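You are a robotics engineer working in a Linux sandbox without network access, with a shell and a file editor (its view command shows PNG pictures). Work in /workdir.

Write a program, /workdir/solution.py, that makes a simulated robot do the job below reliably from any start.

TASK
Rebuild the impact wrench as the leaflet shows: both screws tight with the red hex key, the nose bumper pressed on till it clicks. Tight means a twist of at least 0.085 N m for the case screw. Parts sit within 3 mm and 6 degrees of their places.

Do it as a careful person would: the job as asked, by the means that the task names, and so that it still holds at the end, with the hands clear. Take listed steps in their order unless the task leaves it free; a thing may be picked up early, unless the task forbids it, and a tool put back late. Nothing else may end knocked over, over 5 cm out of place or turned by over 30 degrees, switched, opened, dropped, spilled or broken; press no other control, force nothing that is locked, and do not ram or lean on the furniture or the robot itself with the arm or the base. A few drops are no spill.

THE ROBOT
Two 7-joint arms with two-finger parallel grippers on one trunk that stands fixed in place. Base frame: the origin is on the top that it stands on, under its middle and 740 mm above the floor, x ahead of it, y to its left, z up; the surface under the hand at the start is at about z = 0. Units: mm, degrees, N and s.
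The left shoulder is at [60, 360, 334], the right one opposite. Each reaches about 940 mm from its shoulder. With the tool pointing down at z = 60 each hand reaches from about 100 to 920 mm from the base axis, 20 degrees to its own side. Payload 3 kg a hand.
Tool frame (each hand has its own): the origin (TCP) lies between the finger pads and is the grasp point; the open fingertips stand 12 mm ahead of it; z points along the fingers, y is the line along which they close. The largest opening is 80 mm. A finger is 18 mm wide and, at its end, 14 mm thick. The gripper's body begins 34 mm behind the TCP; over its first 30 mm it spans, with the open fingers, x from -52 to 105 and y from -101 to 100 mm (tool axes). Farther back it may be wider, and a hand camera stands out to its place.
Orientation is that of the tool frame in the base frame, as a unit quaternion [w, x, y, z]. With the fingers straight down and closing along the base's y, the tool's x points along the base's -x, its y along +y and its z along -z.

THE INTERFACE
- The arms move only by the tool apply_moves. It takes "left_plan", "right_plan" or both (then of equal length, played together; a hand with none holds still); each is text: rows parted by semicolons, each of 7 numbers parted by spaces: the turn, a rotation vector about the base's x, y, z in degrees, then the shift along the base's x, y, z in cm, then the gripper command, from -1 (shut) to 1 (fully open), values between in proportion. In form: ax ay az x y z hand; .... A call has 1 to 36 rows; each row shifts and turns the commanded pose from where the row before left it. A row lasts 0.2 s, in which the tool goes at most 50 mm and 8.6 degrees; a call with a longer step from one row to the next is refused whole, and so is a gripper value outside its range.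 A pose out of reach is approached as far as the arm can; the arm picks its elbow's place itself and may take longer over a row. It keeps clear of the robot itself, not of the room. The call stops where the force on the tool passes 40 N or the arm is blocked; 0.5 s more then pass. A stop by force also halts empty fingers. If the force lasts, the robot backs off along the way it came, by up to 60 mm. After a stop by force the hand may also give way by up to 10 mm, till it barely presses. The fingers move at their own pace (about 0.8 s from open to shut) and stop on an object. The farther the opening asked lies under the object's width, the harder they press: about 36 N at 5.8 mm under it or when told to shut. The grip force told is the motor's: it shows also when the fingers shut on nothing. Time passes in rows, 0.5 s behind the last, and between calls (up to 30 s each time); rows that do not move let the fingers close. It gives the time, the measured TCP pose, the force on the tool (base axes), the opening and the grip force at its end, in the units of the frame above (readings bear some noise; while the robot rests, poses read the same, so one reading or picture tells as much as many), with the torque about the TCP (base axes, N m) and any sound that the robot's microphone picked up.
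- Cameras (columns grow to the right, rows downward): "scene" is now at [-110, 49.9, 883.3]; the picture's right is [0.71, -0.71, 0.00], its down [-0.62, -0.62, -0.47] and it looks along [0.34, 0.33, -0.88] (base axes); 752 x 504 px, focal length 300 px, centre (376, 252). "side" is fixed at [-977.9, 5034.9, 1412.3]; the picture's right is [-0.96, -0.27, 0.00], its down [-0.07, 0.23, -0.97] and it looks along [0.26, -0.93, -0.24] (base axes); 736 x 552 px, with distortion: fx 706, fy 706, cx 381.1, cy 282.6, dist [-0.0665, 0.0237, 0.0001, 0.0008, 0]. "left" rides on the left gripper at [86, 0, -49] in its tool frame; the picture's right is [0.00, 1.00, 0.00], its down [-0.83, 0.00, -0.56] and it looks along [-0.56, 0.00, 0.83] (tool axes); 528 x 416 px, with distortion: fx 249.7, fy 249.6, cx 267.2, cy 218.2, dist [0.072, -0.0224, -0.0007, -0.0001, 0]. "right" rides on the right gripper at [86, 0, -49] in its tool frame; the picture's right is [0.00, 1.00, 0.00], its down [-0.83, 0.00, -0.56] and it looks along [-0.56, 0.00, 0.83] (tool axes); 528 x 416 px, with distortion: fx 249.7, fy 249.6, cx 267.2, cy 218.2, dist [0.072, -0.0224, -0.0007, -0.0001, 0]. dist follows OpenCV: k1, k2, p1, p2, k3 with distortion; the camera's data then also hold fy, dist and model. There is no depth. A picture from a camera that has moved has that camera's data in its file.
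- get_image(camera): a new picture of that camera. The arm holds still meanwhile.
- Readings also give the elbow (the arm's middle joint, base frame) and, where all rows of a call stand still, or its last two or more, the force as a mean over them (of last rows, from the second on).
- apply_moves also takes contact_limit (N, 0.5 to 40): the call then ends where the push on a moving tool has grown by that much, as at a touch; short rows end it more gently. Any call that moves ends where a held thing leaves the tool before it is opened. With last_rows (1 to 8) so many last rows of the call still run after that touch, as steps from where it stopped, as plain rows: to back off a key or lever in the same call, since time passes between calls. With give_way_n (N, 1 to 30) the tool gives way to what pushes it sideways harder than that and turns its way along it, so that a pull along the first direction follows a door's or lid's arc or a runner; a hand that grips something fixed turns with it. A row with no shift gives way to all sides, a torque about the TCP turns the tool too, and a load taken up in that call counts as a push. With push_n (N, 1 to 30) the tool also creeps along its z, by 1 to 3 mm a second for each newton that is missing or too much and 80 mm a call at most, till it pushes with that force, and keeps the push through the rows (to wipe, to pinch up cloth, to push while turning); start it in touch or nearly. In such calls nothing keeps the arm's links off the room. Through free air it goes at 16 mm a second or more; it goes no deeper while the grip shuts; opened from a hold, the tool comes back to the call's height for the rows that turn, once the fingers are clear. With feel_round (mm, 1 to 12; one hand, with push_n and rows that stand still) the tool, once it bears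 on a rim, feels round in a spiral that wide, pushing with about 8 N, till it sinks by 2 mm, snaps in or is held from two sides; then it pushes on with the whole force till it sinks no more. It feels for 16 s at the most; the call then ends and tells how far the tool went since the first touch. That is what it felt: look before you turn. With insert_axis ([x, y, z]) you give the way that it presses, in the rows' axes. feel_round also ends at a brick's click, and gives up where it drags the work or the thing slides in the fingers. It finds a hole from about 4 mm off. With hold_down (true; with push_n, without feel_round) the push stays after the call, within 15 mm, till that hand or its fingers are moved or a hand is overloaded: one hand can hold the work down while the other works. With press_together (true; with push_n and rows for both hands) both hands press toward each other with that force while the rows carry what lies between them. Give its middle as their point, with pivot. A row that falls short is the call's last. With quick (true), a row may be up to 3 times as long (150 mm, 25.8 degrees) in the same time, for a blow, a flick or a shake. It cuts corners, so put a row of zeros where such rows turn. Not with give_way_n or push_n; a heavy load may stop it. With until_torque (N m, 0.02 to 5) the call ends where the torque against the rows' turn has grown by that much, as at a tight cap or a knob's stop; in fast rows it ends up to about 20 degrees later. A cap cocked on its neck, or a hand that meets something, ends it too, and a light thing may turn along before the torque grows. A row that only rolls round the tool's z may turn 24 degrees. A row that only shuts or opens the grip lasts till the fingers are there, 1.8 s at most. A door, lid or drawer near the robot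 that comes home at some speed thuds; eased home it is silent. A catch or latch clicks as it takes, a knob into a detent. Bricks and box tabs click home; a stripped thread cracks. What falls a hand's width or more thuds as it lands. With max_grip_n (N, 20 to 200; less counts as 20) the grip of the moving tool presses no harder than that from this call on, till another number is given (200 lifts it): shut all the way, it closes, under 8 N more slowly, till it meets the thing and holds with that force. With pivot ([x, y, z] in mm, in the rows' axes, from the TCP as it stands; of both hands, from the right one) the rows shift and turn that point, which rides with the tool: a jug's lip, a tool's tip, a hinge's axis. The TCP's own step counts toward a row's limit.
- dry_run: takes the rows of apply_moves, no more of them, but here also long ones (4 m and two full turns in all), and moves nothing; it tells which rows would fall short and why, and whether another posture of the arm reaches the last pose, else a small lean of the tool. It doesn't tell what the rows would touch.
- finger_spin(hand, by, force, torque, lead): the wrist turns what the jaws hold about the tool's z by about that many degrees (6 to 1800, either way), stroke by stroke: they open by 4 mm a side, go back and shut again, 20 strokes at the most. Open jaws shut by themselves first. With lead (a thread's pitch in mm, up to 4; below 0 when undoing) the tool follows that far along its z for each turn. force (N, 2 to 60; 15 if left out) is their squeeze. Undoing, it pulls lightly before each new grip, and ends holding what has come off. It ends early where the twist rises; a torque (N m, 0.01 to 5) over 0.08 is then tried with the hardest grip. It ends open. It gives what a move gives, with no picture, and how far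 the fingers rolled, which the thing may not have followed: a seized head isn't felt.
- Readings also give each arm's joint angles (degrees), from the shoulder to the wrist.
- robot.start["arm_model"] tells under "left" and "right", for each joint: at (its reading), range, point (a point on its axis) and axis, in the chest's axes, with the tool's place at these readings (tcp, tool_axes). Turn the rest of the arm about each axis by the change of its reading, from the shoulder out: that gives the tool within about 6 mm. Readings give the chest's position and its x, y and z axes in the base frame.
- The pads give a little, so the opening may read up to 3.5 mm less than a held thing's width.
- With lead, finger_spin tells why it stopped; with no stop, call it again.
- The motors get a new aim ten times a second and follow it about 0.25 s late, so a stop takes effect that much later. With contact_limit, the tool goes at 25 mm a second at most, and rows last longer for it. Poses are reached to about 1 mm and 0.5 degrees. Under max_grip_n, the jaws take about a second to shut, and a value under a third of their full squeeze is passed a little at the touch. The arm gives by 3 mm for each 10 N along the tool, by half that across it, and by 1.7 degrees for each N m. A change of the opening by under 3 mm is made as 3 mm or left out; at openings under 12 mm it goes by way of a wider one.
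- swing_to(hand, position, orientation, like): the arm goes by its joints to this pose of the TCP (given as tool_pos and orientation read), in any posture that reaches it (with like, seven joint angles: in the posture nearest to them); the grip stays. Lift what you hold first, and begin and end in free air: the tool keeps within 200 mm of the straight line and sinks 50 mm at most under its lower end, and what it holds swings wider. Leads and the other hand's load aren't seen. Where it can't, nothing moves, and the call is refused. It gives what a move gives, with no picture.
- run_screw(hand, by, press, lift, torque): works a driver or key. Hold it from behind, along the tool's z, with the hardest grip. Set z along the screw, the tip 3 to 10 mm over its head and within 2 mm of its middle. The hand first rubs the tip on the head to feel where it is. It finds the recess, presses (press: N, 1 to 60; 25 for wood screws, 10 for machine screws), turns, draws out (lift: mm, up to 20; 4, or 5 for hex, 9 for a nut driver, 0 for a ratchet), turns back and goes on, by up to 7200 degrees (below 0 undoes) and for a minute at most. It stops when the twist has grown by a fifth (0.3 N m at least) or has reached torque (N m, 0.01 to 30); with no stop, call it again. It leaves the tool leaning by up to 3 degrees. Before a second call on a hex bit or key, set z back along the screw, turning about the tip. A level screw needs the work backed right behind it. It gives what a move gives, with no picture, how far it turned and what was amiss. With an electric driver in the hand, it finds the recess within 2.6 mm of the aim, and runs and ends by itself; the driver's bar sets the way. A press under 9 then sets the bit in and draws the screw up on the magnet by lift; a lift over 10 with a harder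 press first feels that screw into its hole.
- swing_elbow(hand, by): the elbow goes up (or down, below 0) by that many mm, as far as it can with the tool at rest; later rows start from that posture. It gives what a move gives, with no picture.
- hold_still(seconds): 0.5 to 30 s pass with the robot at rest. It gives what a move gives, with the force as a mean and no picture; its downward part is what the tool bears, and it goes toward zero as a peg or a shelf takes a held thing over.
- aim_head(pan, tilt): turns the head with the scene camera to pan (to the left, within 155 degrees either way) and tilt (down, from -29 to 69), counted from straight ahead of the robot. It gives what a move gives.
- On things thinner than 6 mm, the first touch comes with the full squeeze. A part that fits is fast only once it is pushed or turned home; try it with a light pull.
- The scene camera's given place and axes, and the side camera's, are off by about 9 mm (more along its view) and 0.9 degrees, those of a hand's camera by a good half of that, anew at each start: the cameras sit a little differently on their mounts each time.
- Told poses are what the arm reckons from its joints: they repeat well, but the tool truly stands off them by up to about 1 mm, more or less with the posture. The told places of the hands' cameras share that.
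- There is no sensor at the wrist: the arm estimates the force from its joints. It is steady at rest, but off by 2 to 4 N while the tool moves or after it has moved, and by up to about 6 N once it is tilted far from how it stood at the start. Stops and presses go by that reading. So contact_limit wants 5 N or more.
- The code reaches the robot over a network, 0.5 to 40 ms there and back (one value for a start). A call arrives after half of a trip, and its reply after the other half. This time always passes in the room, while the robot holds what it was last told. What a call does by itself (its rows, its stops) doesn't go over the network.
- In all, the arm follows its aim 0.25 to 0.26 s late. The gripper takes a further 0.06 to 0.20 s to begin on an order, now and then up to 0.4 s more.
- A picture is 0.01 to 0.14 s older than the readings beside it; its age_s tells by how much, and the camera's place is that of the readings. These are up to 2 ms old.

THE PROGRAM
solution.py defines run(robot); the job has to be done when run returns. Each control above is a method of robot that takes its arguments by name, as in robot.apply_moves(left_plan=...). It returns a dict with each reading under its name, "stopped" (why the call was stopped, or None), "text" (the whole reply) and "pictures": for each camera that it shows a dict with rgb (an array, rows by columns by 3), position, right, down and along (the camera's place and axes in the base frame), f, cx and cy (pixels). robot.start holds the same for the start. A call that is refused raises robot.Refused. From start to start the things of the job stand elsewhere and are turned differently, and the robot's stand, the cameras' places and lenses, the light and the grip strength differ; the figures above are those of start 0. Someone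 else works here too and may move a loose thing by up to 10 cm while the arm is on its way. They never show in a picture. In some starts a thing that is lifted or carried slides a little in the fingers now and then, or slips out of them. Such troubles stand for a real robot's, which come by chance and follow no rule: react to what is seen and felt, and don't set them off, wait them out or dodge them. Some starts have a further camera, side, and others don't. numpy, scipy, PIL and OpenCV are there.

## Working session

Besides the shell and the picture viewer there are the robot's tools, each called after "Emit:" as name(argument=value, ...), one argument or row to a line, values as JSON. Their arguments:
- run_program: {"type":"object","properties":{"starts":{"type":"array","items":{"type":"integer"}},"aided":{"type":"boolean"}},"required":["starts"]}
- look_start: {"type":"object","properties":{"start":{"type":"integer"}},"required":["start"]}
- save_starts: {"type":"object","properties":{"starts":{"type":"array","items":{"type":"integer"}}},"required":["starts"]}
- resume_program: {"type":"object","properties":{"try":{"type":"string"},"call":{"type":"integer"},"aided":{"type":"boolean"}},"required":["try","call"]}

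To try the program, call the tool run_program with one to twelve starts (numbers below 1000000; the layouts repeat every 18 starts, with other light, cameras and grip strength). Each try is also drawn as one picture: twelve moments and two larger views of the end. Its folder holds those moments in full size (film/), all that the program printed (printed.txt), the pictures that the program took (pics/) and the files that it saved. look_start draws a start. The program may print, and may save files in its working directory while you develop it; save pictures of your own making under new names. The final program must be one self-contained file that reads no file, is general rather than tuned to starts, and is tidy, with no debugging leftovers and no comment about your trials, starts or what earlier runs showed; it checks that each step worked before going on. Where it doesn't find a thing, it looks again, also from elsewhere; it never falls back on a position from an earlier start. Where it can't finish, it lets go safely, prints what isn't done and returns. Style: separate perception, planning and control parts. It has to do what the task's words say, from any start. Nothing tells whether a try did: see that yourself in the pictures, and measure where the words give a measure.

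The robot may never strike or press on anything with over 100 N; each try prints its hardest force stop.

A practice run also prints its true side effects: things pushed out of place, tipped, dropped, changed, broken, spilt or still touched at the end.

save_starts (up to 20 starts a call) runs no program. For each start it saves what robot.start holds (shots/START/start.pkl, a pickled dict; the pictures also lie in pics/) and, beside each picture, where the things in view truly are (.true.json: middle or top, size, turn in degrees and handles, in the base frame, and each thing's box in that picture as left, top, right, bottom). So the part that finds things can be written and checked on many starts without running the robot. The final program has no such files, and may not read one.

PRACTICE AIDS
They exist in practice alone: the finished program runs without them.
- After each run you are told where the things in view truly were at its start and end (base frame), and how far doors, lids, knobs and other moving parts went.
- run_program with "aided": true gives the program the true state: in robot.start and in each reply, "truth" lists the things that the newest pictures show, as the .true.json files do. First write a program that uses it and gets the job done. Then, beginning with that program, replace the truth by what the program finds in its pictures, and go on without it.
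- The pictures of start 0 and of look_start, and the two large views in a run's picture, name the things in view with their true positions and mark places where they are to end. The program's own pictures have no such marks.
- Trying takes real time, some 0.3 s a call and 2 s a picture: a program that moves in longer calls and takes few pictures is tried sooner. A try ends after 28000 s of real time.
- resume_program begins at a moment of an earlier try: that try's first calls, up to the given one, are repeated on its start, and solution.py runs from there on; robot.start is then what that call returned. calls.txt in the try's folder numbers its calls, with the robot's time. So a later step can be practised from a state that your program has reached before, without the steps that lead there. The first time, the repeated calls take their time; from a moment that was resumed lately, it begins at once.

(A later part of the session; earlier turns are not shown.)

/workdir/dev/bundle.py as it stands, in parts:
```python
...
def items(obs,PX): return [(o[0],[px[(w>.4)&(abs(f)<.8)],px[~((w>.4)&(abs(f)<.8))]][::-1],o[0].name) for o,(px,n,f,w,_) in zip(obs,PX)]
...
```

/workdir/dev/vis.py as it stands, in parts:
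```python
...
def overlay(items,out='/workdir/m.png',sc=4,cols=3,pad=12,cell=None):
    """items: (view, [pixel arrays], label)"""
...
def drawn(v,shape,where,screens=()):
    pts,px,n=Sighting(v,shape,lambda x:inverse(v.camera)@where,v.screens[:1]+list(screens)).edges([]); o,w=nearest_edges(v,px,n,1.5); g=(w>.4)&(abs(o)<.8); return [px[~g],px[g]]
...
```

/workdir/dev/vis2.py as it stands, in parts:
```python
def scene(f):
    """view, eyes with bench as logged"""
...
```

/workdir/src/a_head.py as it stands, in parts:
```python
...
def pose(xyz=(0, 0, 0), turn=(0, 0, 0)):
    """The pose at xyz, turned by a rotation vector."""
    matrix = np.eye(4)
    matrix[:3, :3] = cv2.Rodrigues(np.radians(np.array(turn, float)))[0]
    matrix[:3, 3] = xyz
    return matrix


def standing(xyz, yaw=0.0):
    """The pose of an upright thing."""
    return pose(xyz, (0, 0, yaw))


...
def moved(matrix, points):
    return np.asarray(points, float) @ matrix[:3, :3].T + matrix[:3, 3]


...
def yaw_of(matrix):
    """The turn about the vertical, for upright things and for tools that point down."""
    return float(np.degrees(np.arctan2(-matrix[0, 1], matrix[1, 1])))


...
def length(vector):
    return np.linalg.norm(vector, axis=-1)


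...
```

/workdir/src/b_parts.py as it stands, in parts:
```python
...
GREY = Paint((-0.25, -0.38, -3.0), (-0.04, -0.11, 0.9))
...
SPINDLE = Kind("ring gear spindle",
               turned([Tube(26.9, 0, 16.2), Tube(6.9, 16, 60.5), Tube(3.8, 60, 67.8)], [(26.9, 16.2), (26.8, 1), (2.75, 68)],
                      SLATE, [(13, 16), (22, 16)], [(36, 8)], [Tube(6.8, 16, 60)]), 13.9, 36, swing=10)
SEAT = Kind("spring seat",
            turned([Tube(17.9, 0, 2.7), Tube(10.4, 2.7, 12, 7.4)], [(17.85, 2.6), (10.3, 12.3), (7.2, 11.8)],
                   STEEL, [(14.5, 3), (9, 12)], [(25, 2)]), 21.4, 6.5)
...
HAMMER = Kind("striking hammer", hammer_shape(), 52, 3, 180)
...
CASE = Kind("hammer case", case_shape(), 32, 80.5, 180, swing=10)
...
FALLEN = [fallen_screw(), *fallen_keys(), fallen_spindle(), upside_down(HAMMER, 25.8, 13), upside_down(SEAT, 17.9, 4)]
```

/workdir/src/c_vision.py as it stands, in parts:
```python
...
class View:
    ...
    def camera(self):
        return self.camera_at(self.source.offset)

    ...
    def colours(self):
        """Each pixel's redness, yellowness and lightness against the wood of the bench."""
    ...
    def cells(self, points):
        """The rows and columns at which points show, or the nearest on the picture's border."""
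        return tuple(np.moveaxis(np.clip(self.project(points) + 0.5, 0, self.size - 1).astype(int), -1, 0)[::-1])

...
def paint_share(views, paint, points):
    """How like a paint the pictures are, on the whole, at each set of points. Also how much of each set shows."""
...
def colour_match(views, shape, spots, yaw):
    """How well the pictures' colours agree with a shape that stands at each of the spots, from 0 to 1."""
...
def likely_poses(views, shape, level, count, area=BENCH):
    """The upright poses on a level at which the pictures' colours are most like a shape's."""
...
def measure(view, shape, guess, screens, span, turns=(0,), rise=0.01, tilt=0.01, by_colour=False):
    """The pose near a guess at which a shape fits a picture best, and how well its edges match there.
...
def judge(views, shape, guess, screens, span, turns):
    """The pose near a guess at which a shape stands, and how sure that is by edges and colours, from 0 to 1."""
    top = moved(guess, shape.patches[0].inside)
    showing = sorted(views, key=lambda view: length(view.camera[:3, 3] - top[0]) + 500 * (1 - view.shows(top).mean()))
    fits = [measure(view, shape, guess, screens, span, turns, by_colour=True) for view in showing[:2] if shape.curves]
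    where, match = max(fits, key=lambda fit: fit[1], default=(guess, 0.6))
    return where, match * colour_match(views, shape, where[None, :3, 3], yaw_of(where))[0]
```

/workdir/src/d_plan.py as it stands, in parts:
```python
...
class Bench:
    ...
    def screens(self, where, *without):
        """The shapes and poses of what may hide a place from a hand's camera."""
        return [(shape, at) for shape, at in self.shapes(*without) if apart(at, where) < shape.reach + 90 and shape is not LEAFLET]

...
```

```bash
cd /workdir && cat src/c_vision.py; cat dev/trace.py; cat dev/x_drop.py; cat dev/x_res.py
```

```text
# =============================================================================
# Perception
# =============================================================================

MOUNT = pose((86, 0, -49.3), (0, -34.23, 0)) @ pose(turn=(0, 0, 90))
BENCH = np.array([(0, -560), (760, 680)])


def nudged(where, values):
    """A pose shifted by the first three values, and turned about its origin by the other three."""
    matrix = pose(where[:3, 3] + values[:3], values[3:6])
    matrix[:3, :3] = matrix[:3, :3] @ where[:3, :3]
    return matrix


class Camera:
    """What has been learnt of a hand's camera: how it sits off its mount, and how it shows the bench's wood."""

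    def __init__(self):
        self.offset = np.zeros(6)
        self.wood = None


class View:
    """One picture of a hand's camera, with its lens and the pose of the hand."""

    def __init__(self, picture, source, gap):
        self.source, self.gap = source, gap
        axes = np.array([picture["right"], picture["down"], picture["along"]], float).T
        self.told = pose(picture["position"], Rotation.from_matrix(axes).as_rotvec(degrees=True))
        self.tool = self.told @ inverse(MOUNT)
        self.screens = [(fingers_shape(gap), self.tool)]
        self.focal = np.array([picture["f"], picture.get("fy", picture["f"])], float)
        self.centre = np.array([picture["cx"], picture["cy"]], float)
        self.dist = np.array(picture.get("dist", np.zeros(5)), float)
        self.rgb = np.asarray(picture["rgb"], np.float32)
        self.size = np.array(self.rgb.shape[1::-1])
        slopes = [ndimage.gaussian_filter(self.rgb, (0.8, 0.8, 0), order=order) for order in ((0, 1, 0), (1, 0, 0))]
        self.slopes = np.concatenate(slopes, 2)
        self.painted = {}

    @property
    def camera(self):
        return self.camera_at(self.source.offset)

    def camera_at(self, offset):
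        return self.told @ pose(offset[:3], offset[3:6])

    @cached_property
    def colours(self):
        """Each pixel's redness, yellowness and lightness against the wood of the bench."""
        logs = np.log(cv2.GaussianBlur(self.rgb, (0, 0), 0.7) + 4)
        colours = np.dstack([logs[..., 0] - logs[..., 1], logs[..., 1] - logs[..., 2], logs[..., 1]])
        if self.source.wood is None:
            pixels = self.project(lattice(range(150, 500, 10), range(-450, 550, 10), [0]))
            self.source.wood = np.median(sample(colours, pixels[self.inside(pixels)]), 0)
        colours = colours - self.source.wood
        wooden = length(colours[..., :2]) < 0.05
        return colours - (0, 0, np.median(colours[wooden, 2]) if wooden.mean() > 0.03 else 0)

    @cached_property
    def clear(self):
        """One for the pixels that show something other than the fingers."""
        mask = np.ones(self.rgb.shape[:2], np.uint8)
        for shape, where in self.screens:
            for solid in shape.solids:
                hull = cv2.convexHull(self.project(moved(where, solid.corners())).astype(np.int32))
                cv2.fillConvexPoly(mask, hull, 0)
        return cv2.erode(mask, np.ones((7, 7)), borderValue=0)

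    def cells(self, points):
        """The rows and columns at which points show, or the nearest on the picture's border."""
        return tuple(np.moveaxis(np.clip(self.project(points) + 0.5, 0, self.size - 1).astype(int), -1, 0)[::-1])

    def shows(self, points):
        return self.clear[self.cells(points)] > 0

    def likeness(self, paint, points):
        """How like a paint the picture is where points show, and whether they do show."""
        if paint not in self.painted:
            self.painted[paint] = (paint.likeness(self.colours) * self.clear).astype(np.float32)
        cells = self.cells(points)
        return self.painted[paint][cells], self.clear[cells]

    def pixels(self, points):
        """Where points, given in the camera's frame, show in the picture."""
        depth = np.maximum(points[..., 2], 1.0)
        x, y = points[..., 0] / depth, points[..., 1] / depth
        k1, k2, p1, p2, k3 = self.dist
        r2 = np.minimum(x * x + y * y, 2.5)
        swell = 1 + r2 * (k1 + r2 * (k2 + r2 * k3))
        bent = [x * swell + 2 * p1 * x * y + p2 * (r2 + 2 * x * x), y * swell + p1 * (r2 + 2 * y * y) + 2 * p2 * x * y]
        return np.stack(bent, -1) * self.focal + self.centre

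    def project(self, points):
        return self.pixels(moved(inverse(self.camera), points))

    def inside(self, pixels, margin=4):
        return np.all((pixels >= margin) & (pixels < self.size - margin), -1)

    def trusted(self, old, new):
        """A pose as this view has measured it, but at its old distance if the view is too flat to tell that."""
        ray = new[:3, 3] - self.camera[:3, 3]
        level = ray * (1, 1, 0) / length(ray[:2])
        doubt = np.clip((np.degrees(np.arctan2(length(ray[:2]), -ray[2])) - 52) / 12, 0, 1)
        return shifted(new, doubt * ((old - new)[:3, 3] @ level) * level)

    def contrast(self, pixels, normals):
        """How fast the colour changes across edges at these pixels."""
        slopes = sample(self.slopes, pixels)
        return length(slopes[..., :3] * normals[..., :1] + slopes[..., 3:] * normals[..., 1:])


def steady(views):
    """The last of a camera's views, with only the edges that stay put: those of the fingers and of what they hold."""
    view = copy(views[-1])
    view.slopes = np.median([each.slopes for each in views], 0)
    return view


def sample(image, pixels):
    """The picture's values at pixels that need not be whole."""
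    x = np.clip(pixels[..., 0], 0, image.shape[1] - 1.001)
    y = np.clip(pixels[..., 1], 0, image.shape[0] - 1.001)
    i, j = y.astype(int), x.astype(int)
    u, v = (x - j).astype(np.float32), (y - i).astype(np.float32)
    if image.ndim == 3:
        u, v = u[..., None], v[..., None]
    return (image[i, j] * (1 - u) + image[i, j + 1] * u) * (1 - v) + (image[i + 1, j] * (1 - u) + image[i + 1, j + 1] * u) * v


@dataclass
class Sighting:
    """A shape in a view. place(values) is its pose in the camera's frame; screens may hide it."""
    view: View
    shape: Shape
    place: object
    screens: list = field(default_factory=list)

    def edges(self, values):
        """The visible edge points in the shape's frame, with their pixels and normals."""
        place = self.place(values)
        points, tangents = self.shape.edges(inverse(place)[:3, 3])
        ahead = moved(place, points)
        pixels = self.view.pixels(ahead)
        run = self.view.pixels(moved(place, points + 0.1 * tangents)) - pixels
        keep = self.view.inside(pixels) & (ahead[:, 2] > 20)
        keep &= length(run) > 0.03 * self.view.focal[0] / np.maximum(ahead[:, 2], 20)
        for screen, where in self.screens:
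            into = inverse(where) @ self.view.camera
            keep &= ~screen.hides(moved(into, ahead), into[:3, 3])
        normals = run[keep, ::-1] * (1, -1) / length(run[keep])[:, None]
        return points[keep], pixels[keep], normals


def nearest_edges(view, pixels, normals, reach):
    """For each pixel, how far along its normal the picture has an edge, and a weight for that edge."""
    steps = np.arange(-reach - 1, reach + 1.01, 0.5)
    across = pixels[:, None] + steps[:, None] * normals[:, None]
    aside = normals[:, None, ::-1] * (0.7, -0.7)
    strength = (view.contrast(across + aside, normals[:, None]) + view.contrast(across - aside, normals[:, None])) / 2
    left, middle, right = strength[:, :-2], strength[:, 1:-1], strength[:, 2:]
    merit = np.where((middle >= left) & (middle > right), middle, 0) * np.exp(-(steps[1:-1] / reach) ** 2)
    rows, best = np.arange(len(pixels)), merit.argmax(1)
    a, b, c = left[rows, best], middle[rows, best], right[rows, best]
    offsets = steps[1:-1][best] + 0.25 * (a - c) / np.minimum(a - 2 * b + c, -1e-6)
    found = merit[rows, best] > 0
    return np.where(found, offsets, 0), found * b * b / (b * b + 25)


@dataclass
class Fit:
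    values: np.ndarray
    match: float
    count: int

    @property
    def support(self):
        """How many more of the edge points lie on edges than would by chance."""
        return (self.match - 0.2) * self.count


def fit_edges(sightings, start, sigmas, prior=None, reaches=(3, 2, 1.5, 1.5)):
    """Adjust the values till the shapes' edges lie on the pictures' edges, within sigmas of the prior."""
    values = np.array(start, float)
    prior = values.copy() if prior is None else np.array(prior, float)
    stiffness = np.diag(1 / np.square(np.array(sigmas, float)))
    for reach in reaches:
        rows, offsets, weights = [], [], []
        for sighting in sightings:
            points, pixels, normals = sighting.edges(values)
            beside = [sighting.view.pixels(moved(sighting.place(values + 0.01 * unit), points))
                      for unit in np.eye(len(values))]
            rows.append((((np.array(beside) - pixels) * normals).sum(-1) / 0.01).T)
            offset, weight = nearest_edges(sighting.view, pixels, normals, reach)
            offsets.append(offset)
            weights.append(weight)
        rows, offsets, weights = np.concatenate(rows), np.concatenate(offsets), np.concatenate(weights)
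        step = np.zeros(len(values))
        for _ in range(4):
            trust = weights / (1 + ((offsets - rows @ step) / (0.35 * reach)) ** 2) / 2.0
            normal = rows.T @ (rows * trust[:, None]) + stiffness
            step = np.linalg.solve(normal, rows.T @ (trust * offsets) + stiffness @ (prior - values))
        values += step
    agree = weights * np.exp(-((offsets - rows @ step) / 1.0) ** 2)
    return Fit(values, float(agree.mean()) if len(agree) else 0.0, len(agree))


def best_overlay(sighting, starts, shifts, liking=1.0):
    """Of all the starting values, each with all the shifts, the one that puts the edges on the most contrast."""
    view, best, most = sighting.view, np.array(starts[0], float), 0
    for values in np.array(starts, float):
        points, _, normals = (column[::2] for column in sighting.edges(values))
        place = sighting.place(values)
        axes = np.array([sighting.place(values + unit)[:3, 3] - place[:3, 3] for unit in np.eye(6)[:3]])
        pixels = view.pixels(moved(place, points) + (shifts @ axes)[:, None])
        merits = liking * (np.minimum(view.contrast(pixels, normals), 12) * view.inside(pixels, 0)).sum(1) / (len(points) + 10)
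        if merits.max() > most:
            best, most = np.r_[values[:3] + shifts[merits.argmax()], values[3:]], merits.max()
    return best


def paint_share(views, paint, points):
    """How like a paint the pictures are, on the whole, at each set of points. Also how much of each set shows."""
    total = shown = 0
    for view in views:
        likeness, shows = view.likeness(paint, points)
        total, shown = total + likeness, shown + shows
    seen = shown > 0
    return (total / np.maximum(shown, 1)).sum(-1) / np.maximum(seen.sum(-1), 1), seen.mean(-1)


def colour_match(views, shape, spots, yaw):
    """How well the pictures' colours agree with a shape that stands at each of the spots, from 0 to 1."""
    match = 0
    for patch in shape.patches:
        (inside, seen), (outside, _) = (paint_share(views, patch.paint, spots[:, None] + moved(standing((0, 0, 0), yaw), points))
                                        for points in (patch.inside, patch.outside))
        match += (inside - outside) * np.minimum(1, 1.5 * seen) / len(shape.patches)
    return match


def likely_poses(views, shape, level, count, area=BENCH):
    """The upright poses on a level at which the pictures' colours are most like a shape's."""
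    spots = lattice(*(np.arange(low, high, shape.step) for low, high in area.T), [level])
    first = shape.patches[0]
    spots = spots[paint_share(views, first.paint, spots[:, None] + first.inside[:1])[0] > 0.25]
    if not len(spots):
        return []
    matches = np.array([colour_match(views, shape, spots, yaw) for yaw in shape.yaws])
    yaws, matches = np.array(shape.yaws)[matches.argmax(0)], matches.max(0)
    poses = []
    while len(poses) < count and matches.max() > 0.2:
        best = matches.argmax()
        poses.append(standing(spots[best], yaws[best]))
        matches[length(spots - spots[best]) < max(15, 0.8 * shape.reach)] = 0
    return poses


def square(half, step):
    """Level shifts that cover a square."""
    ticks = np.arange(-half, half + 0.01, step)
    return lattice(ticks, ticks, [0])


def measure(view, shape, guess, screens, span, turns=(0,), rise=0.01, tilt=0.01, by_colour=False):
    """The pose near a guess at which a shape fits a picture best, and how well its edges match there.

    It is looked for within span sideways, at each of the turns; rise and tilt tell how far else it may be off.
    """
    sighting = Sighting(view, shape, lambda values: inverse(view.camera) @ nudged(guess, values), view.screens + screens)
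    shifts = square(span, max(0.8, span / 10))
    liking = 0.3 + np.maximum(0, colour_match([view], shape, guess[:3, 3] + shifts, yaw_of(guess))) if by_colour else 1
    start = best_overlay(sighting, [(0, 0, 0, 0, 0, turn) for turn in turns], shifts, liking)
    spin = 5 if len(shape.turns) > 1 else 0.01
    fit = fit_edges([sighting], start, (span, span, rise, tilt, tilt, spin), np.r_[np.zeros(5), start[5]])
    return nudged(guess, fit.values), fit.match * min(1, fit.count / 25)


def judge(views, shape, guess, screens, span, turns):
    """The pose near a guess at which a shape stands, and how sure that is by edges and colours, from 0 to 1."""
    top = moved(guess, shape.patches[0].inside)
    showing = sorted(views, key=lambda view: length(view.camera[:3, 3] - top[0]) + 500 * (1 - view.shows(top).mean()))
    fits = [measure(view, shape, guess, screens, span, turns, by_colour=True) for view in showing[:2] if shape.curves]
    where, match = max(fits, key=lambda fit: fit[1], default=(guess, 0.6))
    return where, match * colour_match(views, shape, where[None, :3, 3], yaw_of(where))[0]

# ---- development only: logging
import pickle,time,functools
np.set_printoptions(precision=1,suppress=True,linewidth=170)
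LOG=open('log.txt','w'); STATE=dict(n=0,tag='',depth=0,t=0)
def log(*a): print('%6.1f'%STATE['t'],'  '*STATE['depth'],*a,file=LOG,flush=True)
def brief(x):
    if isinstance(x,np.ndarray) and x.shape==(4,4): return '<%.1f %.1f %.1f y%.1f t%.1f>'%(*x[:3,3],yaw_of(x),min(tilt_of(x),180-tilt_of(x)))
    if isinstance(x,Thing): return x.kind.name.split()[-1]+brief(x.pose)
    if isinstance(x,Kind): return x.name
    if isinstance(x,Hand): return x.side
    if isinstance(x,Reach): return 'Reach(%s %s hover%.0f c%.0f q%s)'%(x.side,brief(x.tool),length(x.hover[:3,3]-x.tool[:3,3]),x.cost,x.joints.round())
    if isinstance(x,Seat): return 'seat'+brief(x.pose)
    if isinstance(x,Shape): return 'shape'
    if isinstance(x,dict): return 'reply'
    if isinstance(x,(list,tuple)): return '['+' '.join(map(brief,x))+']'
    if isinstance(x,float): return '%.2f'%x
    return str(x)[:90]
def traced(cls,*names):
    for name in names:
        def wrap(f,name=name):
            def g(self,*a,**k):
                log('>',name,*map(brief,a)); STATE['depth']+=1; old=STATE['tag']; STATE['tag']=name+''.join('_'+x.kind.name.split()[-1] for x in [(y.load and y.load.thing) if isinstance(y,Hand) else y for y in a] if isinstance(x,Thing))[:12]
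                try: r=f(self,*a,**k)
                except Exception as e: log('!!',name,repr(e)); raise
                finally: STATE['depth']-=1; STATE['tag']=old
                if r is not None: log('<',name,brief(r))
                return r
            return g
        if hasattr(cls,name): setattr(cls,name,wrap(getattr(cls,name)))
_call=Link.call
def call(self,name,**k):
    STATE['n']+=1
    try: r=_call(self,name,**k)
    except Exception as e: log('#%d'%STATE['n'],name,'REFUSED',str(e)[:300]); raise
    R=self.readings; STATE['t']=R['time']
    side=k.get('hand') or ('left' if 'left_plan' in k else 'right' if 'right_plan' in k else None)
    if name=='get_image':
        d={a:b for a,b in R.items() if a not in('pictures',)}; d['pic']=r['pictures'][k['camera']]; d['cam']=k['camera']; d.update(STATE.get('extra',lambda:{})())
        pickle.dump(d,open('%04d_%s.pkl'%(STATE['n'],STATE['tag']),'wb'))
    elif name=='dry_run':
        if 'short' in r['text']: log('#%d dry'%STATE['n'],r['text'][:260].replace('\n',' | '))
    elif side:
        rest=[l for l in r['text'].split('\n') if not l.startswith(('chest','head','left_','right_','time','left m','right m','left j','right j'))]
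        w,x,y,z=R[side+'_orientation']; T=pose(R[side+'_tool_pos'],Rotation.from_quat([x,y,z,w]).as_rotvec(degrees=True))
        log('#%d'%STATE['n'],name[:5],side[0],brief(T),'F',np.array(R[side+'_contact_force']),'gap',R[side+'_finger_gap'],{a:b for a,b in k.items() if a not in('hand','left_plan','right_plan','position','orientation','like','insert_axis')} or '',
            'dq%.0f'%np.abs(np.array(k['like'])-R[side+'_joint angles']).max() if 'like' in k else '',' | '.join(rest).replace('the force on the tool changed by as much as was asked','TOUCH').split('; the commanded pose')[0][:500])
    return r
Link.call=call
traced(Mover,'take','grasp','make_room','set_down','bring','insert','let_go','draw_out','put','lay_down')
traced(Worker,'fit','tighten','return_key','survey','calibrate','search','press_bumper')
traced(Eyes,'find','aim','seated')
KINDS={k.name:k for k in COUNTS}
def truth_of(kind,where):
    T=[t for t in STATE['link'].readings.get('truth',[]) if t['name']==kind.name]
    if not T: return ''
    c=moved(where,(0,0,kind.height/2)); t=min(T,key=lambda t:length(c-t['centre']))
    return 'err%s yaw%.0f tilt%.0f'%(c-t['centre'],wrapped(yaw_of(where)-t['yaw'],180)*bool(kind.period),t['tilt'])
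def wrapf(name,after):
    f=globals()[name]
    def g(*a,**k):
        r=f(*a,**k); after(r,*a,**k); return r
    globals()[name]=g
def wrapm(cls,name,after):
    f=getattr(cls,name)
    def g(*a,**k):
        r=f(*a,**k); after(r,*a,**k); return r
    setattr(cls,name,g)
NAMES={k.shape:k for k in COUNTS}
def _m(r,view,shape,guess,*a,**k):
    if not STATE.get('quiet'): log('measure',NAMES[shape].name if shape in NAMES else 'fixture','m%.2f'%r[1],np.roll(way_between(guess,r[0]),3),truth_of(NAMES[shape],r[0]) if shape in NAMES else brief(r[0]))
wrapf('measure',_m)
wrapm(Eyes,'correct_grip',lambda f,e,view,hand:log('grip m%.2f'%f.match,f.values,truth_of(hand.load.kind,view.tool@inverse(hand.load.grip))))
wrapm(Eyes,'refind_grip',lambda f,e,views,hand:log('REGRIP m%.2f'%f.match,f.values,truth_of(hand.load.kind,views[-1].tool@inverse(hand.load.grip))))
wrapm(Eyes,'true_camera',lambda r,e,views:log('camera',r,views[0].source.offset,brief(e.bench.plate)))
_stock=Eyes.take_stock
def stock(self,*a):
    old=list(self.bench.things); STATE['quiet']=True; _stock(self,*a); STATE['quiet']=False
    for t in old:
        if t not in self.bench.things: log('STOCK -',brief(t))
    for t in self.bench.things:
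        if t not in old: log('STOCK +',brief(t),truth_of(t.kind,t.pose) if old else '')
Eyes.take_stock=stock
_init=Worker.__init__
def init(w,robot):
    _init(w,robot); STATE['link']=w.link; STATE['w']=w
    STATE['extra']=lambda:dict(things=[(t.kind.name,t.pose.copy(),t.fitted) for t in w.bench.things],held={s:(h.load.kind.name,h.load.grip.copy(),h.load.thing.pose.copy()) for s,h in w.hands.items() if h.load},
        fixtures={n:w.bench.fixtures[globals()[n]] for n in ('JIG','RACK','LEAFLET','STAND') if globals()[n] in w.bench.fixtures},cams={s:(c.offset.copy(),c.wood) for s,c in w.eyes.cameras.items()})
Worker.__init__=init
for _c in (Trouble,Gone):
    def _i(self,*a,_o=_c.__init__): _o(self,*a); print('t%.0f #%d'%(STATE['t'],STATE['n']),type(self).__name__,self)
    _c.__init__=_i

def true_thing(kind,where):
    T=[t for t in STATE['link'].readings.get('truth',[]) if t['name']==kind.name]
    c=moved(where,(0,0,kind.height/2))
    return min(T,key=lambda t:length(c-t['centre'])) if T else None
def _lined(target,w,hand,seat,*_):
    kind=hand.load.kind; t=true_thing(kind,hand.held_pose); v=STATE.get('view'); y0=STATE.get('y0')
    if t and seat.landmark and seat.base is not RACK and y0 is not None:
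        err=moved(v.tool@inverse(hand.load.grip),(0,0,kind.height/2))-t['centre']; goal=target@inverse(hand.load.grip)
        spots=[np.array((285,y0,0))+d for d in ([PIN_RADIUS*heading(a) for a in PIN_BEARINGS] if kind is GEAR else [(0,41,0),(0,-41,0)] if kind in(SCREW,KEY) else [(0,0,0)])]
        miss=min(((goal[:3,3]-err-s)[:2] for s in spots),key=length); R=target[:2,:2]
        log('MISS',kind.name.split()[-1],hand.side[0],'%.2f'%length(miss),'tool %.2f %.2f'%tuple(R.T@miss),'grip %.2f %.2f'%tuple(R.T@-err[:2]),'tilt %.1f'%t['tilt'])
wrapm(Mover,'line_up',_lined)
def _looked(v,e,hand):
    STATE['view']=v
    for t in STATE['link'].readings.get('truth',[]):
        if t['name']=='thrust washer' and 'y0' not in STATE: STATE['y0']=round((t['centre'][1]+125)/50)*50
wrapm(Eyes,'look',_looked)
def run(robot):
    w=Worker(robot); w.survey(); rng=np.random.default_rng(int(abs(w.bench.loose(HAMMER)[0].pose[1,3])))
    def drop(thing,tip):
        hand=w.take(thing); k=thing.kind
        w.bench.things.append(Thing(GEAR,pose((900,0,0))))
        for seat in Planner.free_places(w.planner,hand.side,Thing(GEAR,thing.pose)):
            reach=w.planner.hovering([hand.side],raised(seat.pose,k.floor+12+(120 if not tip else 130)))
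            if reach: break
        w.bench.things.pop()
        w.go(reach); d=heading(rng.uniform(0,360))
        if tip: hand.glide(hand.pose@pose(turn=(0,tip,0)))
        hand.glide(shifted(hand.pose,-70*d))
        hand.load=None
        rows='; '.join('0 0 0 %.2f %.2f 0 %.2f'%(3*d[0],3*d[1],np.clip((k.width+6)/40-1,-1,1)) for _ in range(5))
        w.link.call('apply_moves',**{hand.side+'_plan':rows}); hand.opening=k.width+6
        hand.glide(pointing_down(hand.pose[:3,3]+(0,0,60),yaw_of(hand.pose)))
        STATE['tag']='drop'; w.views_of([(hand.side,*seat.pose[:2,3])])
        T=[t for t in w.link.readings['truth'] if t['name']==k.name]
        print(k.name,seat.pose[:2,3],[(t['centre'],t['tilt'],t['yaw']) for t in T])
        for t in T:
            if t['centre'][2]<60 and not(k is SCREW and t['tilt']<10): w.bench.things.append(Thing(CASE,pose((*t['centre'][:2],-50))))
    for k,tip in ((KEY,0),(SCREW,0),(SCREW,0),(SPINDLE,0),(ANVIL,0),(SEAT,0),(HAMMER,0),(SPRING,0),(WASHER,0),(GEAR,0),(CASE,0)):
        try: drop([t for t in w.bench.loose(k) if t.pose[2,3]>-10][0],tip)
        except (Trouble,Gone,IndexError) as e: print(k.name,'failed',e)
    STATE['tag']='all'; w.views_of(w.SPOTS); STATE['tag']='slant'; w.views_of(w.SPOTS,20)

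import base64
_D=pickle.loads(base64.b64decode('gASVAQ4AAAAAAAB9lCiMBnRoaW5nc5RdlCiMC25vc2UgYnVtcGVylIwWbnVtcHkuX2NvcmUubXVsdGlhcnJheZSMDF9yZWNvbnN0cnVjdJSTlIwFbnVtcHmUjAduZGFycmF5lJOUSwCFlEMBYpSHlFKUKEsBSwRLBIaUaAeMBWR0eXBllJOUjAJmOJSJiIeUUpQoSwOMATyUTk5OSv////9K/////0sAdJRiiUOAxP3/////7z9c+XgLunWxPSOVTAVY6Ze+OU6B5ktHWUDGOZXYXcexvVj0/////+8/j5xJG3JQq76uT5VGlDlswKHSSAVY6Zc+NW9KG3JQqz4c8v/////vP2Bcj1YFvJw+AAAAAAAAAAAAAAAAAAAAAAAAAAAAAAAAAAAAAAAA8D+UdJRiiYeUjAtwbGFuZXQgZ2VhcpRoBmgJSwCFlGgLh5RSlChLAUsESwSGlGgTiUOAu7MbZdPG6z+Gft8/HcffvwAAAAAAAAAAbaz+btWnckCGft8/HcffP7uzG2XTxus/AAAAAAAAAAB6ParjKlFZwAAAAAAAAAAAAAAAAAAAAAAAAAAAAADwP8APifsCgFFAAAAAAAAAAAAAAAAAAAAAAAAAAAAAAAAAAAAAAAAA8D+UdJRiiIeUaBloBmgJSwCFlGgLh5RSlChLAUsESwSGlGgTiUOA+SM2LmyD0D8al6/CnOruPwAAAAAAAAAACv5lTN9ccUAal6/CnOruv/kjNi5sg9A/AAAAAAAAAAC+ujNXk3dWwAAAAAAAAAAAAAAAAAAAAAAAAAAAAADwPxr7cX8CgFFAAAAAAAAAAAAAAAAAAAAAAAAAAAAAAAAAAAAAAAAA8D+UdJRiiIeUaBloBmgJSwCFlGgLh5RSlChLAUsESwSGlGgTiUOA6NVW6AzYxD+2SyIWp5LvvwAAAAAAAAAAosRKVBp0cUC2SyIWp5LvP+jVVugM2MQ/AAAAAAAAAAC+2GkP+a1bwAAAAAAAAAAAAAAAAAAAAAAAAAAAAADwP1Tom4YBgFFAAAAAAAAAAAAAAAAAAAAAAAAAAAAAAAAAAAAAAAAA8D+UdJRiiIeUjBFyaW5nIGdlYXIgc3BpbmRsZZRoBmgJSwCFlGgLh5RSlChLAUsESwSGlGgTiUOA/wmNcOLU6z/Dl23swpXfPwAAAAAAAAAAbFxele/XcUDDl23swpXfv/8JjXDi1Os/AAAAAAAAAACIqpOdTlRZwAAAAAAAAAAAAAAAAAAAAAAAAAAAAADwP7r73FUCgFFAAAAAAAAAAAAAAAAAAAAAAAAAAAAAAAAAAAAAAAAA8D+UdJRiiIeUjAtzcHJpbmcgc2VhdJRoBmgJSwCFlGgLh5RSlChLAUsESwSGlGgTiUOAtG8bYTTO0L+sxaQjiODuvwAAAAAAAAAAnGrMNFPPcUCsxaQjiODuP7RvG2E0ztC/AAAAAAAAAACaxThd+/pYwAAAAAAAAAAAAAAAAAAAAAD+///////vPxqmqSLPrFVAAAAAAAAAAAAAAAAAAAAAAAAAAAAAAAAAAAAAAAAA8D+UdJRiiIeUjA1oYW1tZXIgc3ByaW5nlGgGaAlLAIWUaAuHlFKUKEsBSwRLBIaUaBOJQ4CYjwNH8//vP6HN80PziGw/AAAAAAAAAAD4iO7kA8lxQKHN80PziGy/mI8DR/P/7z8AAAAAAAAAADzecZix7ljAAAAAAAAAAAAAAAAAAAAAAAAAAAAAAPA/gNLcVQKAVkAAAAAAAAAAAAAAAAAAAAAAAAAAAAAAAAAAAAAAAADwP5R0lGKIh5SMD3N0cmlraW5nIGhhbW1lcpRoBmgJSwCFlGgLh5RSlChLAUsESwSGlGgTiUOAM4fygeHYkb+T7B10wf7vvwAAAAAAAAAAW3lYUZjYcUCT7B10wf7vPzOH8oHh2JG/AAAAAAAAAABuXfKDcSZZwAAAAAAAAAAAAAAAAAAAAAAAAAAAAADwPzan3FUCwFtAAAAAAAAAAAAAAAAAAAAAAAAAAAAAAAAAAAAAAAAA8D+UdJRiiIeUjBJzcXVhcmUgZHJpdmUgYW52aWyUaAZoCUsAhZRoC4eUUpQoSwFLBEsEhpRoE4lDgGDe+2BH8Y2/SxaK2R//778AAAAAAAAAALE/WBHC0nFASxaK2R//7z9g3vtgR/GNvwAAAAAAAAAAHDyDWHYNWcAAAAAAAAAAAAAAAAAAAAAAAAAAAAAA8D+bU+4qAWBgQAAAAAAAAAAAAAAAAAAAAAAAAAAAAAAAAAAAAAAAAPA/lHSUYoiHlIwNdGhydXN0IHdhc2hlcpRoBmgJSwCFlGgLh5RSlChLAUsESwSGlGgTiUOA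irEZV6lI5j+RhSShQvfmvwAAAAAAAAAAOslBS63ccUCRhSShQvfmP4qxGVepSOY/AAAAAAAAAACaacylOENZwAAAAAAAAAAAAAAAAAAAAAAAAAAAAADwP5tT7ioBUGFAAAAAAAAAAAAAAAAAAAAAAAAAAAAAAAAAAAAAAAAA8D+UdJRiiIeUjAtoYW1tZXIgY2FzZZRoBmgJSwCFlGgLh5RSlChLAUsESwSGlGgTiUOAb1u+MDIbY79rIs5L+v/vvwAAAAAAAAAAzVxrAW7McUBrIs5L+v/vP29bvjAyG2O/AAAAAAAAAADMLsha1Q1ZwAAAAAAAAAAAAAAAAAAAAAAAAAAAAADwP7r73FUCgFFAAAAAAAAAAAAAAAAAAAAAAAAAAAAAAAAAAAAAAAAA8D+UdJRiiIeUjApjYXNlIHNjcmV3lGgGaAlLAIWUaAuHlFKUKEsBSwRLBIaUaBOJQ4APkKO1A3LmP6CLz93Zzua/AAAAAAAAAADsFbJcb9BxQKCLz93ZzuY/D5CjtQNy5j8AAAAAAAAAANltlJhh80zAAAAAAAAAAAAAAAAAAAAAAAAAAAAAAPA/uvvcVQJAUUAAAAAAAAAAAAAAAAAAAAAAAAAAAAAAAAAAAAAAAADwP5R0lGKIh5RoZ2gGaAlLAIWUaAuHlFKUKEsBSwRLBIaUaBOJQ4Aiw9c+6qTrvzZNFCpGHuA/AAAAAAAAAABR5TU+Y9VxQDZNFCpGHuC/IsPXPuqk678AAAAAAAAAgLB+6rpbi2HAAAAAAAAAAIAAAAAAAAAAAAAAAAAAAPA/uvvcVQJAUUAAAAAAAAAAAAAAAAAAAAAAAAAAAAAAAAAAAAAAAADwP5R0lGKIh5SMC3JlZCBoZXgga2V5lGgGaAlLAIWUaAuHlFKUKEsBSwRLBIaUaBOJQ4CZULYNbP/vP5swwgKDU4i/AAAAAAAAAAAz1DTKZhVsQJswwgKDU4g/mVC2DWz/7z8AAAAAAAAAAHYZ0Kn1q3nAAAAAAAAAAAAAAAAAAAAAAAAAAAAAAPA/gU2vdMH/D0AAAAAAAAAAAAAAAAAAAAAAAAAAAAAAAAAAAAAAAADwP5R0lGKJh5RljARoZWxklH2UjAhmaXh0dXJlc5R9lCiMA0pJR5RoBmgJSwCFlGgLh5RSlChLAUsESwSGlGgTiUOAQ5dWqub/7z/jfddjIiJ0v5R7gK5pcMi+RZ9d3c7McUDRzVRjIiJ0P1S7Vqrm/+8/BUGZ0nhnxb4ebblhUQ9ZwJJ5K1ZFi8g+nWn1OKdIxT4m+P7////vP7r73FUCgFFAAAAAAAAAAAAAAAAAAAAAAAAAAAAAAAAAAAAAAAAA8D+UdJRijARSQUNLlGgGaAlLAIWUaAuHlFKUKEsBSwRLBIaUaBOJQ4A7F/2U6f/vP9OCiTlj8HI/8CdYdxLkub60hD9BfClsQF9UkTlj8HK/oT/9lOn/7z/XcWmBfRiTvsNlyUL4qnnAVIY4t1neuT6R9WVqBpOTPq7U/////+8/KGKWQ6hFH78AAAAAAAAAAAAAAAAAAAAAAAAAAAAAAAAAAAAAAADwP5R0lGKMB0xFQUZMRVSUaAZoCUsAhZRoC4eUUpQoSwFLBEsEhpRoE4lDgMZn+JQf0+8/bFc8m2DCuj8AAAAAAAAAAAAAAAAAgIFAbFc8m2DCur/GZ/iUH9PvPwAAAAAAAAAAAAAAAABgYsAAAAAAAAAAAAAAAAAAAAAAAAAAAAAA8D8AAAAAAAAAAAAAAAAAAAAAAAAAAAAAAAAAAAAAAAAAAAAAAAAAAPA/lHSUYowFU1RBTkSUaAZoCUsAhZRoC4eUUpQoSwFLBEsEhpRoE4lDgCBB/ZTp/+8/toOJOWPwcj8AAAAAAAAAAF37jZHfJHJAtoOJOWPwcr8gQf2U6f/vPwAAAAAAAAAAW4DvUxAlbMAAAAAAAAAAAAAAAAAAAAAAAAAAAAAA8D8AAAAAAAAAAAAAAAAAAAAAAAAAAAAAAAAAAAAAAAAAAAAAAAAAAPA/lHSUYnWMBGNhbXOUfZQojARsZWZ0lGgGaAlLAIWUaAuHlFKUKEsBSwaFlGgTiUMw30ytJwwmB0AB6CRqroL5PyhORIF2bSBALECQFtSy079nfjA46VTjP5XPipyHLNS/lHSUYmgGaAlLAIWUaAuHlFKUKEsBSwOFlGgQjAJmNJSJiIeUUpQoSwNoFE5OTkr/////Sv////9LAHSUYolDDHTQOj7vC5c+Zn6ZQJR0lGKGlIwFcmlnaHSUaAZoCUsAhZRoC4eUUpQoSwFLBoWUaBOJQzCEFPyUKFnzP2lkeysHMfU/DHNi8mB9FcCNqfJPSBvUP93B8VnwotI/musOEWzO2L+UdJRiaAZoCUsAhZRoC4eUUpQo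SwFLA4WUaK2JQwxMdTY+buiSPqhEl0CUdJRihpR1dS4='))
def _restore(w):
    for s,(o,wood) in _D['cams'].items(): w.eyes.cameras[s].offset=o; w.eyes.cameras[s].wood=wood
    w.bench.fixtures={globals()[n]:p for n,p in _D['fixtures'].items()}
    w.bench.things=[Thing(KINDS[n],p,f) for n,p,f in _D['things']]
    for s,(n,g,p) in _D['held'].items(): w.hands[s].load=Load(Thing(KINDS[n],p),inverse(g)); w.hands[s].opening=0
    STATE['y0']=round(w.bench.plate[1,3]/50)*50
_steps=Worker.steps
Worker.steps=lambda w:(_restore(w),_steps(w)[16:])[1]
```

```bash
cd /workdir && cat dev/t50.py; cat dev/pre.py | head -60; ls runs/028_start46 | tail -40 | tr '\n' ' '
```

```text
exec(open('/workdir/dev/pre.py').read())
items=[]
for f,ks in (('035_start58/0058',(1,2)),('035_start56/0059',(1,2)),('035_start58/0097',(0,)),('035_start58/0125',(0,3)),('035_start56/0099',(0,)),('035_start58/0262',(0,3))):
    v,E,H=scene('/workdir/runs/'+f+'*')
    for k in ks:
        kind=FALLEN[k]; t0=time.time()
        G=likely_poses([v],kind.shape,0,4)
        R=sorted([judge([v],kind.shape,g,[],5,kind.shape.turns) for g in G],key=lambda r:-r[1])
        print(f,k,'%.1fs'%(time.time()-t0),[(moved(w@kind.shape.rest,(0,0,kind.part.height/2)).round(),round(yaw_of(w)),round(m,2)) for w,m in R][:3],[(t['centre'],t['yaw']) for t in v.d['truth'] if t['name']==kind.part.name and t['tilt']>20])
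        if R: items.append((v,drawn(v,kind.shape,R[0][0]),'%s %d %.2f'%(f[-4:],k,R[0][1])))
overlay(items,cell=300,cols=5)
for f in ('src/a_head.py','src/b_shapes.py','src/b_parts.py','src/c_vision.py','src/c_eyes.py','src/d_plan.py','dev/vis.py'): exec(open('/workdir/'+f).read())
KINDS={k.name:k for k in COUNTS}
def tpose(t): return standing((*t['centre'][:2],t['foot_top_z'][0]),t['yaw'] if KINDS[t['name']].period else 0)
def truths(V):
    T={}
    for v in V:
        for t in v.d.get('truth',[]):
            if not any(length(np.subtract(t['centre'],o['centre']))<5 for o in T.setdefault(t['name'],[])): T[t['name']].append(t)
    return T
exec(open('/workdir/dev/vis2.py').read())
0157_aim_seat.pkl 0159_aim_seat.pkl 0166_seated.pkl 0170_find_spring.pkl 0172_find_spring.pkl 0182_aim_spring.pkl 0184_aim_spring.pkl 0191_seated.pkl 0195_find_hammer.pkl 0197_find_hammer.pkl 0208_aim_hammer.pkl 0210_aim_hammer.pkl 0218_aim_hammer.pkl 0220_aim_hammer.pkl 0227_aim_hammer.pkl 0229_aim_hammer.pkl 0237_aim_hammer.pkl 0239_aim_hammer.pkl 0246_find_hammer.pkl 0249_find_hammer.pkl 0251_find_hammer.pkl 0258_search.pkl 0261_find_hammer.pkl 0263_find_hammer.pkl 0273_search.pkl 0276_find_hammer.pkl 0278_find_hammer.pkl 0285_search.pkl 0288_find_hammer.pkl 0290_find_hammer.pkl 0297_search.pkl 0300_find_hammer.pkl 0302_find_hammer.pkl calls.txt film film.png log.txt pics printed.txt solution.py 
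```

```bash
cd /workdir && cat dev/vis2.py | head -40; cat > dev/t51.py <<'E'
exec(open('/workdir/dev/pre.py').read())
import glob
FH,FS=FALLEN[4],FALLEN[5]
def cmp(f,part,fl):
    v,E,H=scene(f)
    T=[t for t in v.d.get('truth',[]) if t['name']==part.name]
    if not T: return
    t=T[0]; area=np.array(t['centre'][:2])+[[-40],[40]]
    out=[]
    for kind in (part,fl):
        G=likely_poses([v],kind.shape,0,2,area)
        R=sorted([judge([v],kind.shape,g,[],5,kind.shape.turns) for g in G],key=lambda r:-r[1])
        out.append(R[0][1] if R else 0)
    return t['tilt'],length(v.camera[:3,3]-t['centre']),*out
for f in sorted(glob.glob('runs/028_start46/02[5-9]*_[fs]*.pkl'))+sorted(glob.glob('runs/028_start46/030*_f*.pkl')):
    print(f[-22:],np.round(cmp(f,HAMMER,FH),2))
for part,fl,n in ((HAMMER,FH,'hammer'),(SEAT,FS,'seat')):
    for f in sorted(glob.glob('runs/03[03]_*/*find_%s.pkl'%n))[:24]:
        r=cmp(f,part,fl)
        if r: print(f[5:],np.round(r,2))
E
python3 dev/t51.py
```

```text
def scene(f):
    """view, eyes with bench as logged"""
    E=Eyes(None,Bench()); v=load(f,E.cameras); d=v.d
    for s,(o,w) in d['cams'].items(): E.cameras[s].offset=o; E.cameras[s].wood=w
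    E.bench.fixtures={globals()[n]:p for n,p in d['fixtures'].items()}; E.bench.things=[Thing(KINDS[n],p,f) for n,p,f in d['things']]
    class H: side=d['cam']; load=None; gap=v.gap; pose=v.tool
    if H.side in d['held']: n,g,p=d['held'][H.side]; H.load=Load(Thing(KINDS[n],p),inverse(g))
    E.look=lambda h:v
    return v,E,H
def full(v): return np.array([[12,12],[515,403.]])
ST0=pickle.load(open(sorted(glob.glob('/workdir/shots/*/start.pkl'))[0],'rb'))
class FH:
    def __init__(s,side,q): s.side=side; s.kinematics=Kinematics(ST0['arm_model'][side],ST0['chest position']); s.planner=ArmPlanner(s.kinematics); s.joints=np.array(q,float)
def planner_at(f):
    v,E,H=scene(f); return Planner({s:FH(s,v.d[s+'_joint angles']) for s in OTHER},E.bench),E.bench,v,H
6/0251_find_hammer.pkl [  0.   121.89   0.08   0.1 ]
tart46/0258_search.pkl [  0.   321.11   0.82   0.62]
6/0261_find_hammer.pkl [  0.   182.25   0.58   0.28]
6/0263_find_hammer.pkl [  0.   121.79   0.07   0.1 ]
tart46/0273_search.pkl [180.   392.94   0.54   0.68]
6/0276_find_hammer.pkl [180.   182.27   0.33   0.77]
6/0278_find_hammer.pkl [180.   118.62   0.04   0.02]
tart46/0285_search.pkl [180.   321.69   0.73   0.82]
6/0288_find_hammer.pkl [180.   183.62   0.32   0.64]
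6/0290_find_hammer.pkl [180.   118.25   0.     0.02]
tart46/0297_search.pkl [180.   320.9    0.73   0.8 ]
6/0300_find_hammer.pkl [180.   183.34   0.35   0.64]
6/0302_find_hammer.pkl [180.   118.04   0.04   0.03]
030_start44/0194_find_hammer.pkl [  0.   184.39   0.64   0.36]
030_start44/0196_find_hammer.pkl [  0.   121.97   0.32   0.22]
030_start46/0195_find_hammer.pkl [  0.   182.98   0.48   0.28]
030_start46/0197_find_hammer.pkl [  0.   120.51   0.17   0.04]
033_start54/0217_find_hammer.pkl [  0.   180.96   0.45   0.33]
033_start54/0219_find_hammer.pkl [  0.   118.42   0.28   0.14]
033_start55/0188_find_hammer.pkl [  0.   194.42   0.53   0.31]
033_start55/0190_find_hammer.pkl [  0.   131.96   0.36   0.18]
033_start57/0218_find_hammer.pkl [  0.   194.21   0.58   0.31]
033_start57/0220_find_hammer.pkl [  0.   130.82   0.34   0.21]
033_start57/0246_find_hammer.pkl [  0.   193.64   0.6    0.34]
033_start57/0248_find_hammer.pkl [  0.   131.55   0.36   0.23]
033_start59/0210_find_hammer.pkl [  0.   194.27   0.6    0.3 ]
033_start59/0212_find_hammer.pkl [  0.   108.33   0.27   0.13]
033_start59/0227_find_hammer.pkl [  0.   182.33   0.51   0.33]
033_start59/0229_find_hammer.pkl [  0.   117.84   0.39   0.27]
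033_start61/0207_find_hammer.pkl [  0.   185.24   0.65   0.4 ]
033_start61/0209_find_hammer.pkl [  0.   122.32   0.33   0.18]
033_start62/0198_find_hammer.pkl [  0.   195.64   0.67   0.37]
033_start62/0200_find_hammer.pkl [  0.   132.87   0.46   0.23]
030_start44/0141_find_seat.pkl [  0.   191.87   0.91   0.51]
030_start44/0143_find_seat.pkl [  0.   131.83   0.65   0.3 ]
030_start46/0146_find_seat.pkl [  0.   189.4    0.71   0.31]
030_start46/0148_find_seat.pkl [  0.   127.28   0.48   0.23]
033_start54/0164_find_seat.pkl [  0.   203.23   0.91   0.59]
033_start54/0166_find_seat.pkl [  0.   140.25   0.72   0.3 ]
033_start55/0139_find_seat.pkl [  0.   201.82   0.75   0.39]
033_start55/0141_find_seat.pkl [  0.   139.32   0.74   0.33]
033_start57/0169_find_seat.pkl [  0.   201.62   0.65   0.31]
033_start57/0171_find_seat.pkl [  0.   139.04   0.78   0.34]
033_start59/0147_find_seat.pkl [  0.   188.23   0.85   0.4 ]
033_start59/0149_find_seat.pkl [  0.   125.23   0.74   0.29]
033_start61/0157_find_seat.pkl [  0.   191.24   0.84   0.38]
033_start61/0159_find_seat.pkl [  0.   129.03   0.82   0.27]
033_start62/0140_find_seat.pkl [  0.   214.83   0.88   0.55]
033_start62/0145_find_seat.pkl [  0.   204.18   0.78   0.37]
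033_start62/0147_find_seat.pkl [  0.   143.98   0.54   0.27]
```

```bash
cd /workdir && cat > dev/t52.py <<'E'
exec(open('/workdir/dev/pre.py').read())
FH=FALLEN[4]; items=[]
for f in ('0276','0278','0288','0290','0302','0263'):
    v,E,H=scene('/workdir/runs/028_start46/'+f+'*')
    t=[t for t in v.d['truth'] if t['name']==HAMMER.name][0]
    w,m=measure(v,FH.shape,standing((*t['centre'][:2],0)),[],5,(0,),by_colour=True)
    p=FH.shape.patches[0]
    col=v.colours[v.cells(moved(w,p.inside))]
    print(f,w[:2,3]-t['centre'][:2],round(m,2),colour_match([v],FH.shape,w[None,:3,3],0).round(2),np.median(col,0).round(2), paint_share([v],GREY,moved(w,p.inside))[0].round(2),paint_share([v],GREY,moved(w,p.outside))[0].round(2))
    items.append((v,drawn(v,FH.shape,w),f))
overlay(items,cell=260,cols=6)
E
python3 dev/t52.py
```

```text
0276 [-1.04  0.16] 0.8 [0.97] [-0.21 -0.2  -0.06] 1.0 0.13
0278 [-1.02 -0.28] 0.72 [0.18] [-0.25 -0.18 -0.31] 0.99 0.0
0288 [-0.88  0.39] 0.67 [0.95] [-0.2  -0.22 -0.13] 1.0 0.13
0290 [-1.02 -0.06] 0.62 [0.13] [-0.25 -0.19 -0.33] 0.99 0.02
0302 [-1.17  0.15] 0.59 [0.28] [-0.23 -0.2  -0.29] 1.0 0.04
0263 [-3.14 -4.5 ] 0.21 [0.36] [-0.17 -0.17 -0.24] 0.73 0.04
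```

View /workdir/m.png

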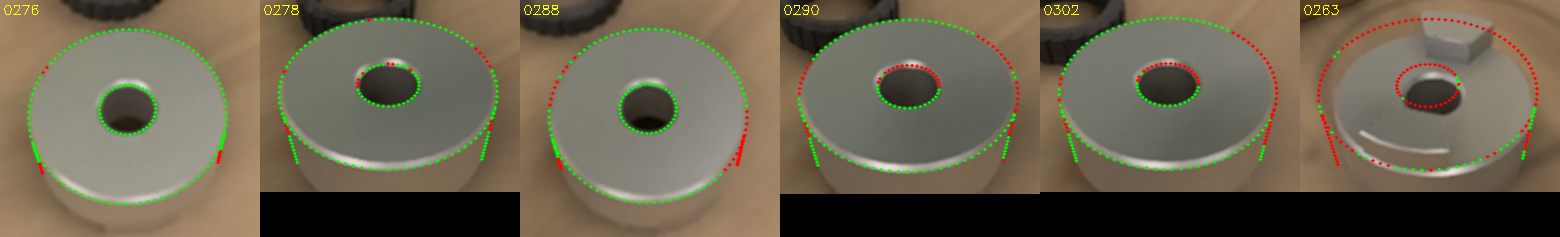

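```bash
cd /workdir && cat > dev/t53.py <<'E'
exec(open('/workdir/dev/pre.py').read())
for part,n in ((HAMMER,'hammer'),(CASE,'case'),(SEAT,'seat'),(SPINDLE,'spindle')):
    out=[]
    for f in sorted(glob.glob('runs/0[23]*/*find_%s.pkl'%n))[-70:]:
        try: v,E,H=scene(f)
        except Exception as e: continue
        T=[t for t in v.d.get('truth',[]) if t['name']==part.name and t['tilt']<3]
        th=[t for t in E.bench.things if t.kind is part]
        if not T or not th or length(th[0].pose[:2,3]-T[0]['centre'][:2])>5: continue
        w,m=measure(v,part.shape,th[0].pose,E.bench.screens(th[0].pose,th[0]),5,(-5,0,5) if part.period else (0,),by_colour=True)
        c=colour_match([v],part.shape,w[None,:3,3],yaw_of(w))[0]
        out.append((round(m*c,2),round(m,2),round(c,2),f[5:22]))
    print(n,len(out),[tuple(map(str,o)) for o in sorted(out)[:6]])
E
python3 dev/t53.py | tr -d "'"
```

```text
hammer 63 [(0.17, 0.57, 0.3, 030_start46/0197_), (0.25, 0.6, 0.41, 028_start46/0251_), (0.26, 0.49, 0.53, 028_start49/0207_), (0.27, 0.59, 0.46, 028_start46/0263_), (0.28, 0.45, 0.62, 027_start38/0325_), (0.29, 0.46, 0.63, 028_start51/0201_)]
case 65 [(0.51, 0.54, 0.94, 033_start55/0277_), (0.52, 0.55, 0.94, 031_start55/0314_), (0.55, 0.55, 1.0, 031_start58/0275_), (0.55, 0.57, 0.97, 026_start36/0314_), (0.56, 0.56, 1.0, 026_start36/0294_), (0.56, 0.62, 0.92, 029_start45/0308_)]
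seat 55 [(0.43, 0.83, 0.52, 028_start46/0146_), (0.48, 0.82, 0.59, 030_start46/0148_), (0.52, 0.82, 0.63, 029_start46/0151_), (0.54, 0.87, 0.63, 033_start62/0147_), (0.59, 0.62, 0.96, 027_start38/0274_), (0.61, 0.73, 0.84, 027_start38/0276_)]
spindle 63 [(0.26, 0.45, 0.58, 028_start51/0123_), (0.31, 0.46, 0.68, 028_start51/0125_), (0.47, 0.6, 0.78, 029_start46/0124_), (0.47, 0.6, 0.78, 033_start59/0123_), (0.47, 0.75, 0.63, 031_start60/0122_), (0.48, 0.75, 0.64, 031_start55/0120_)]
```

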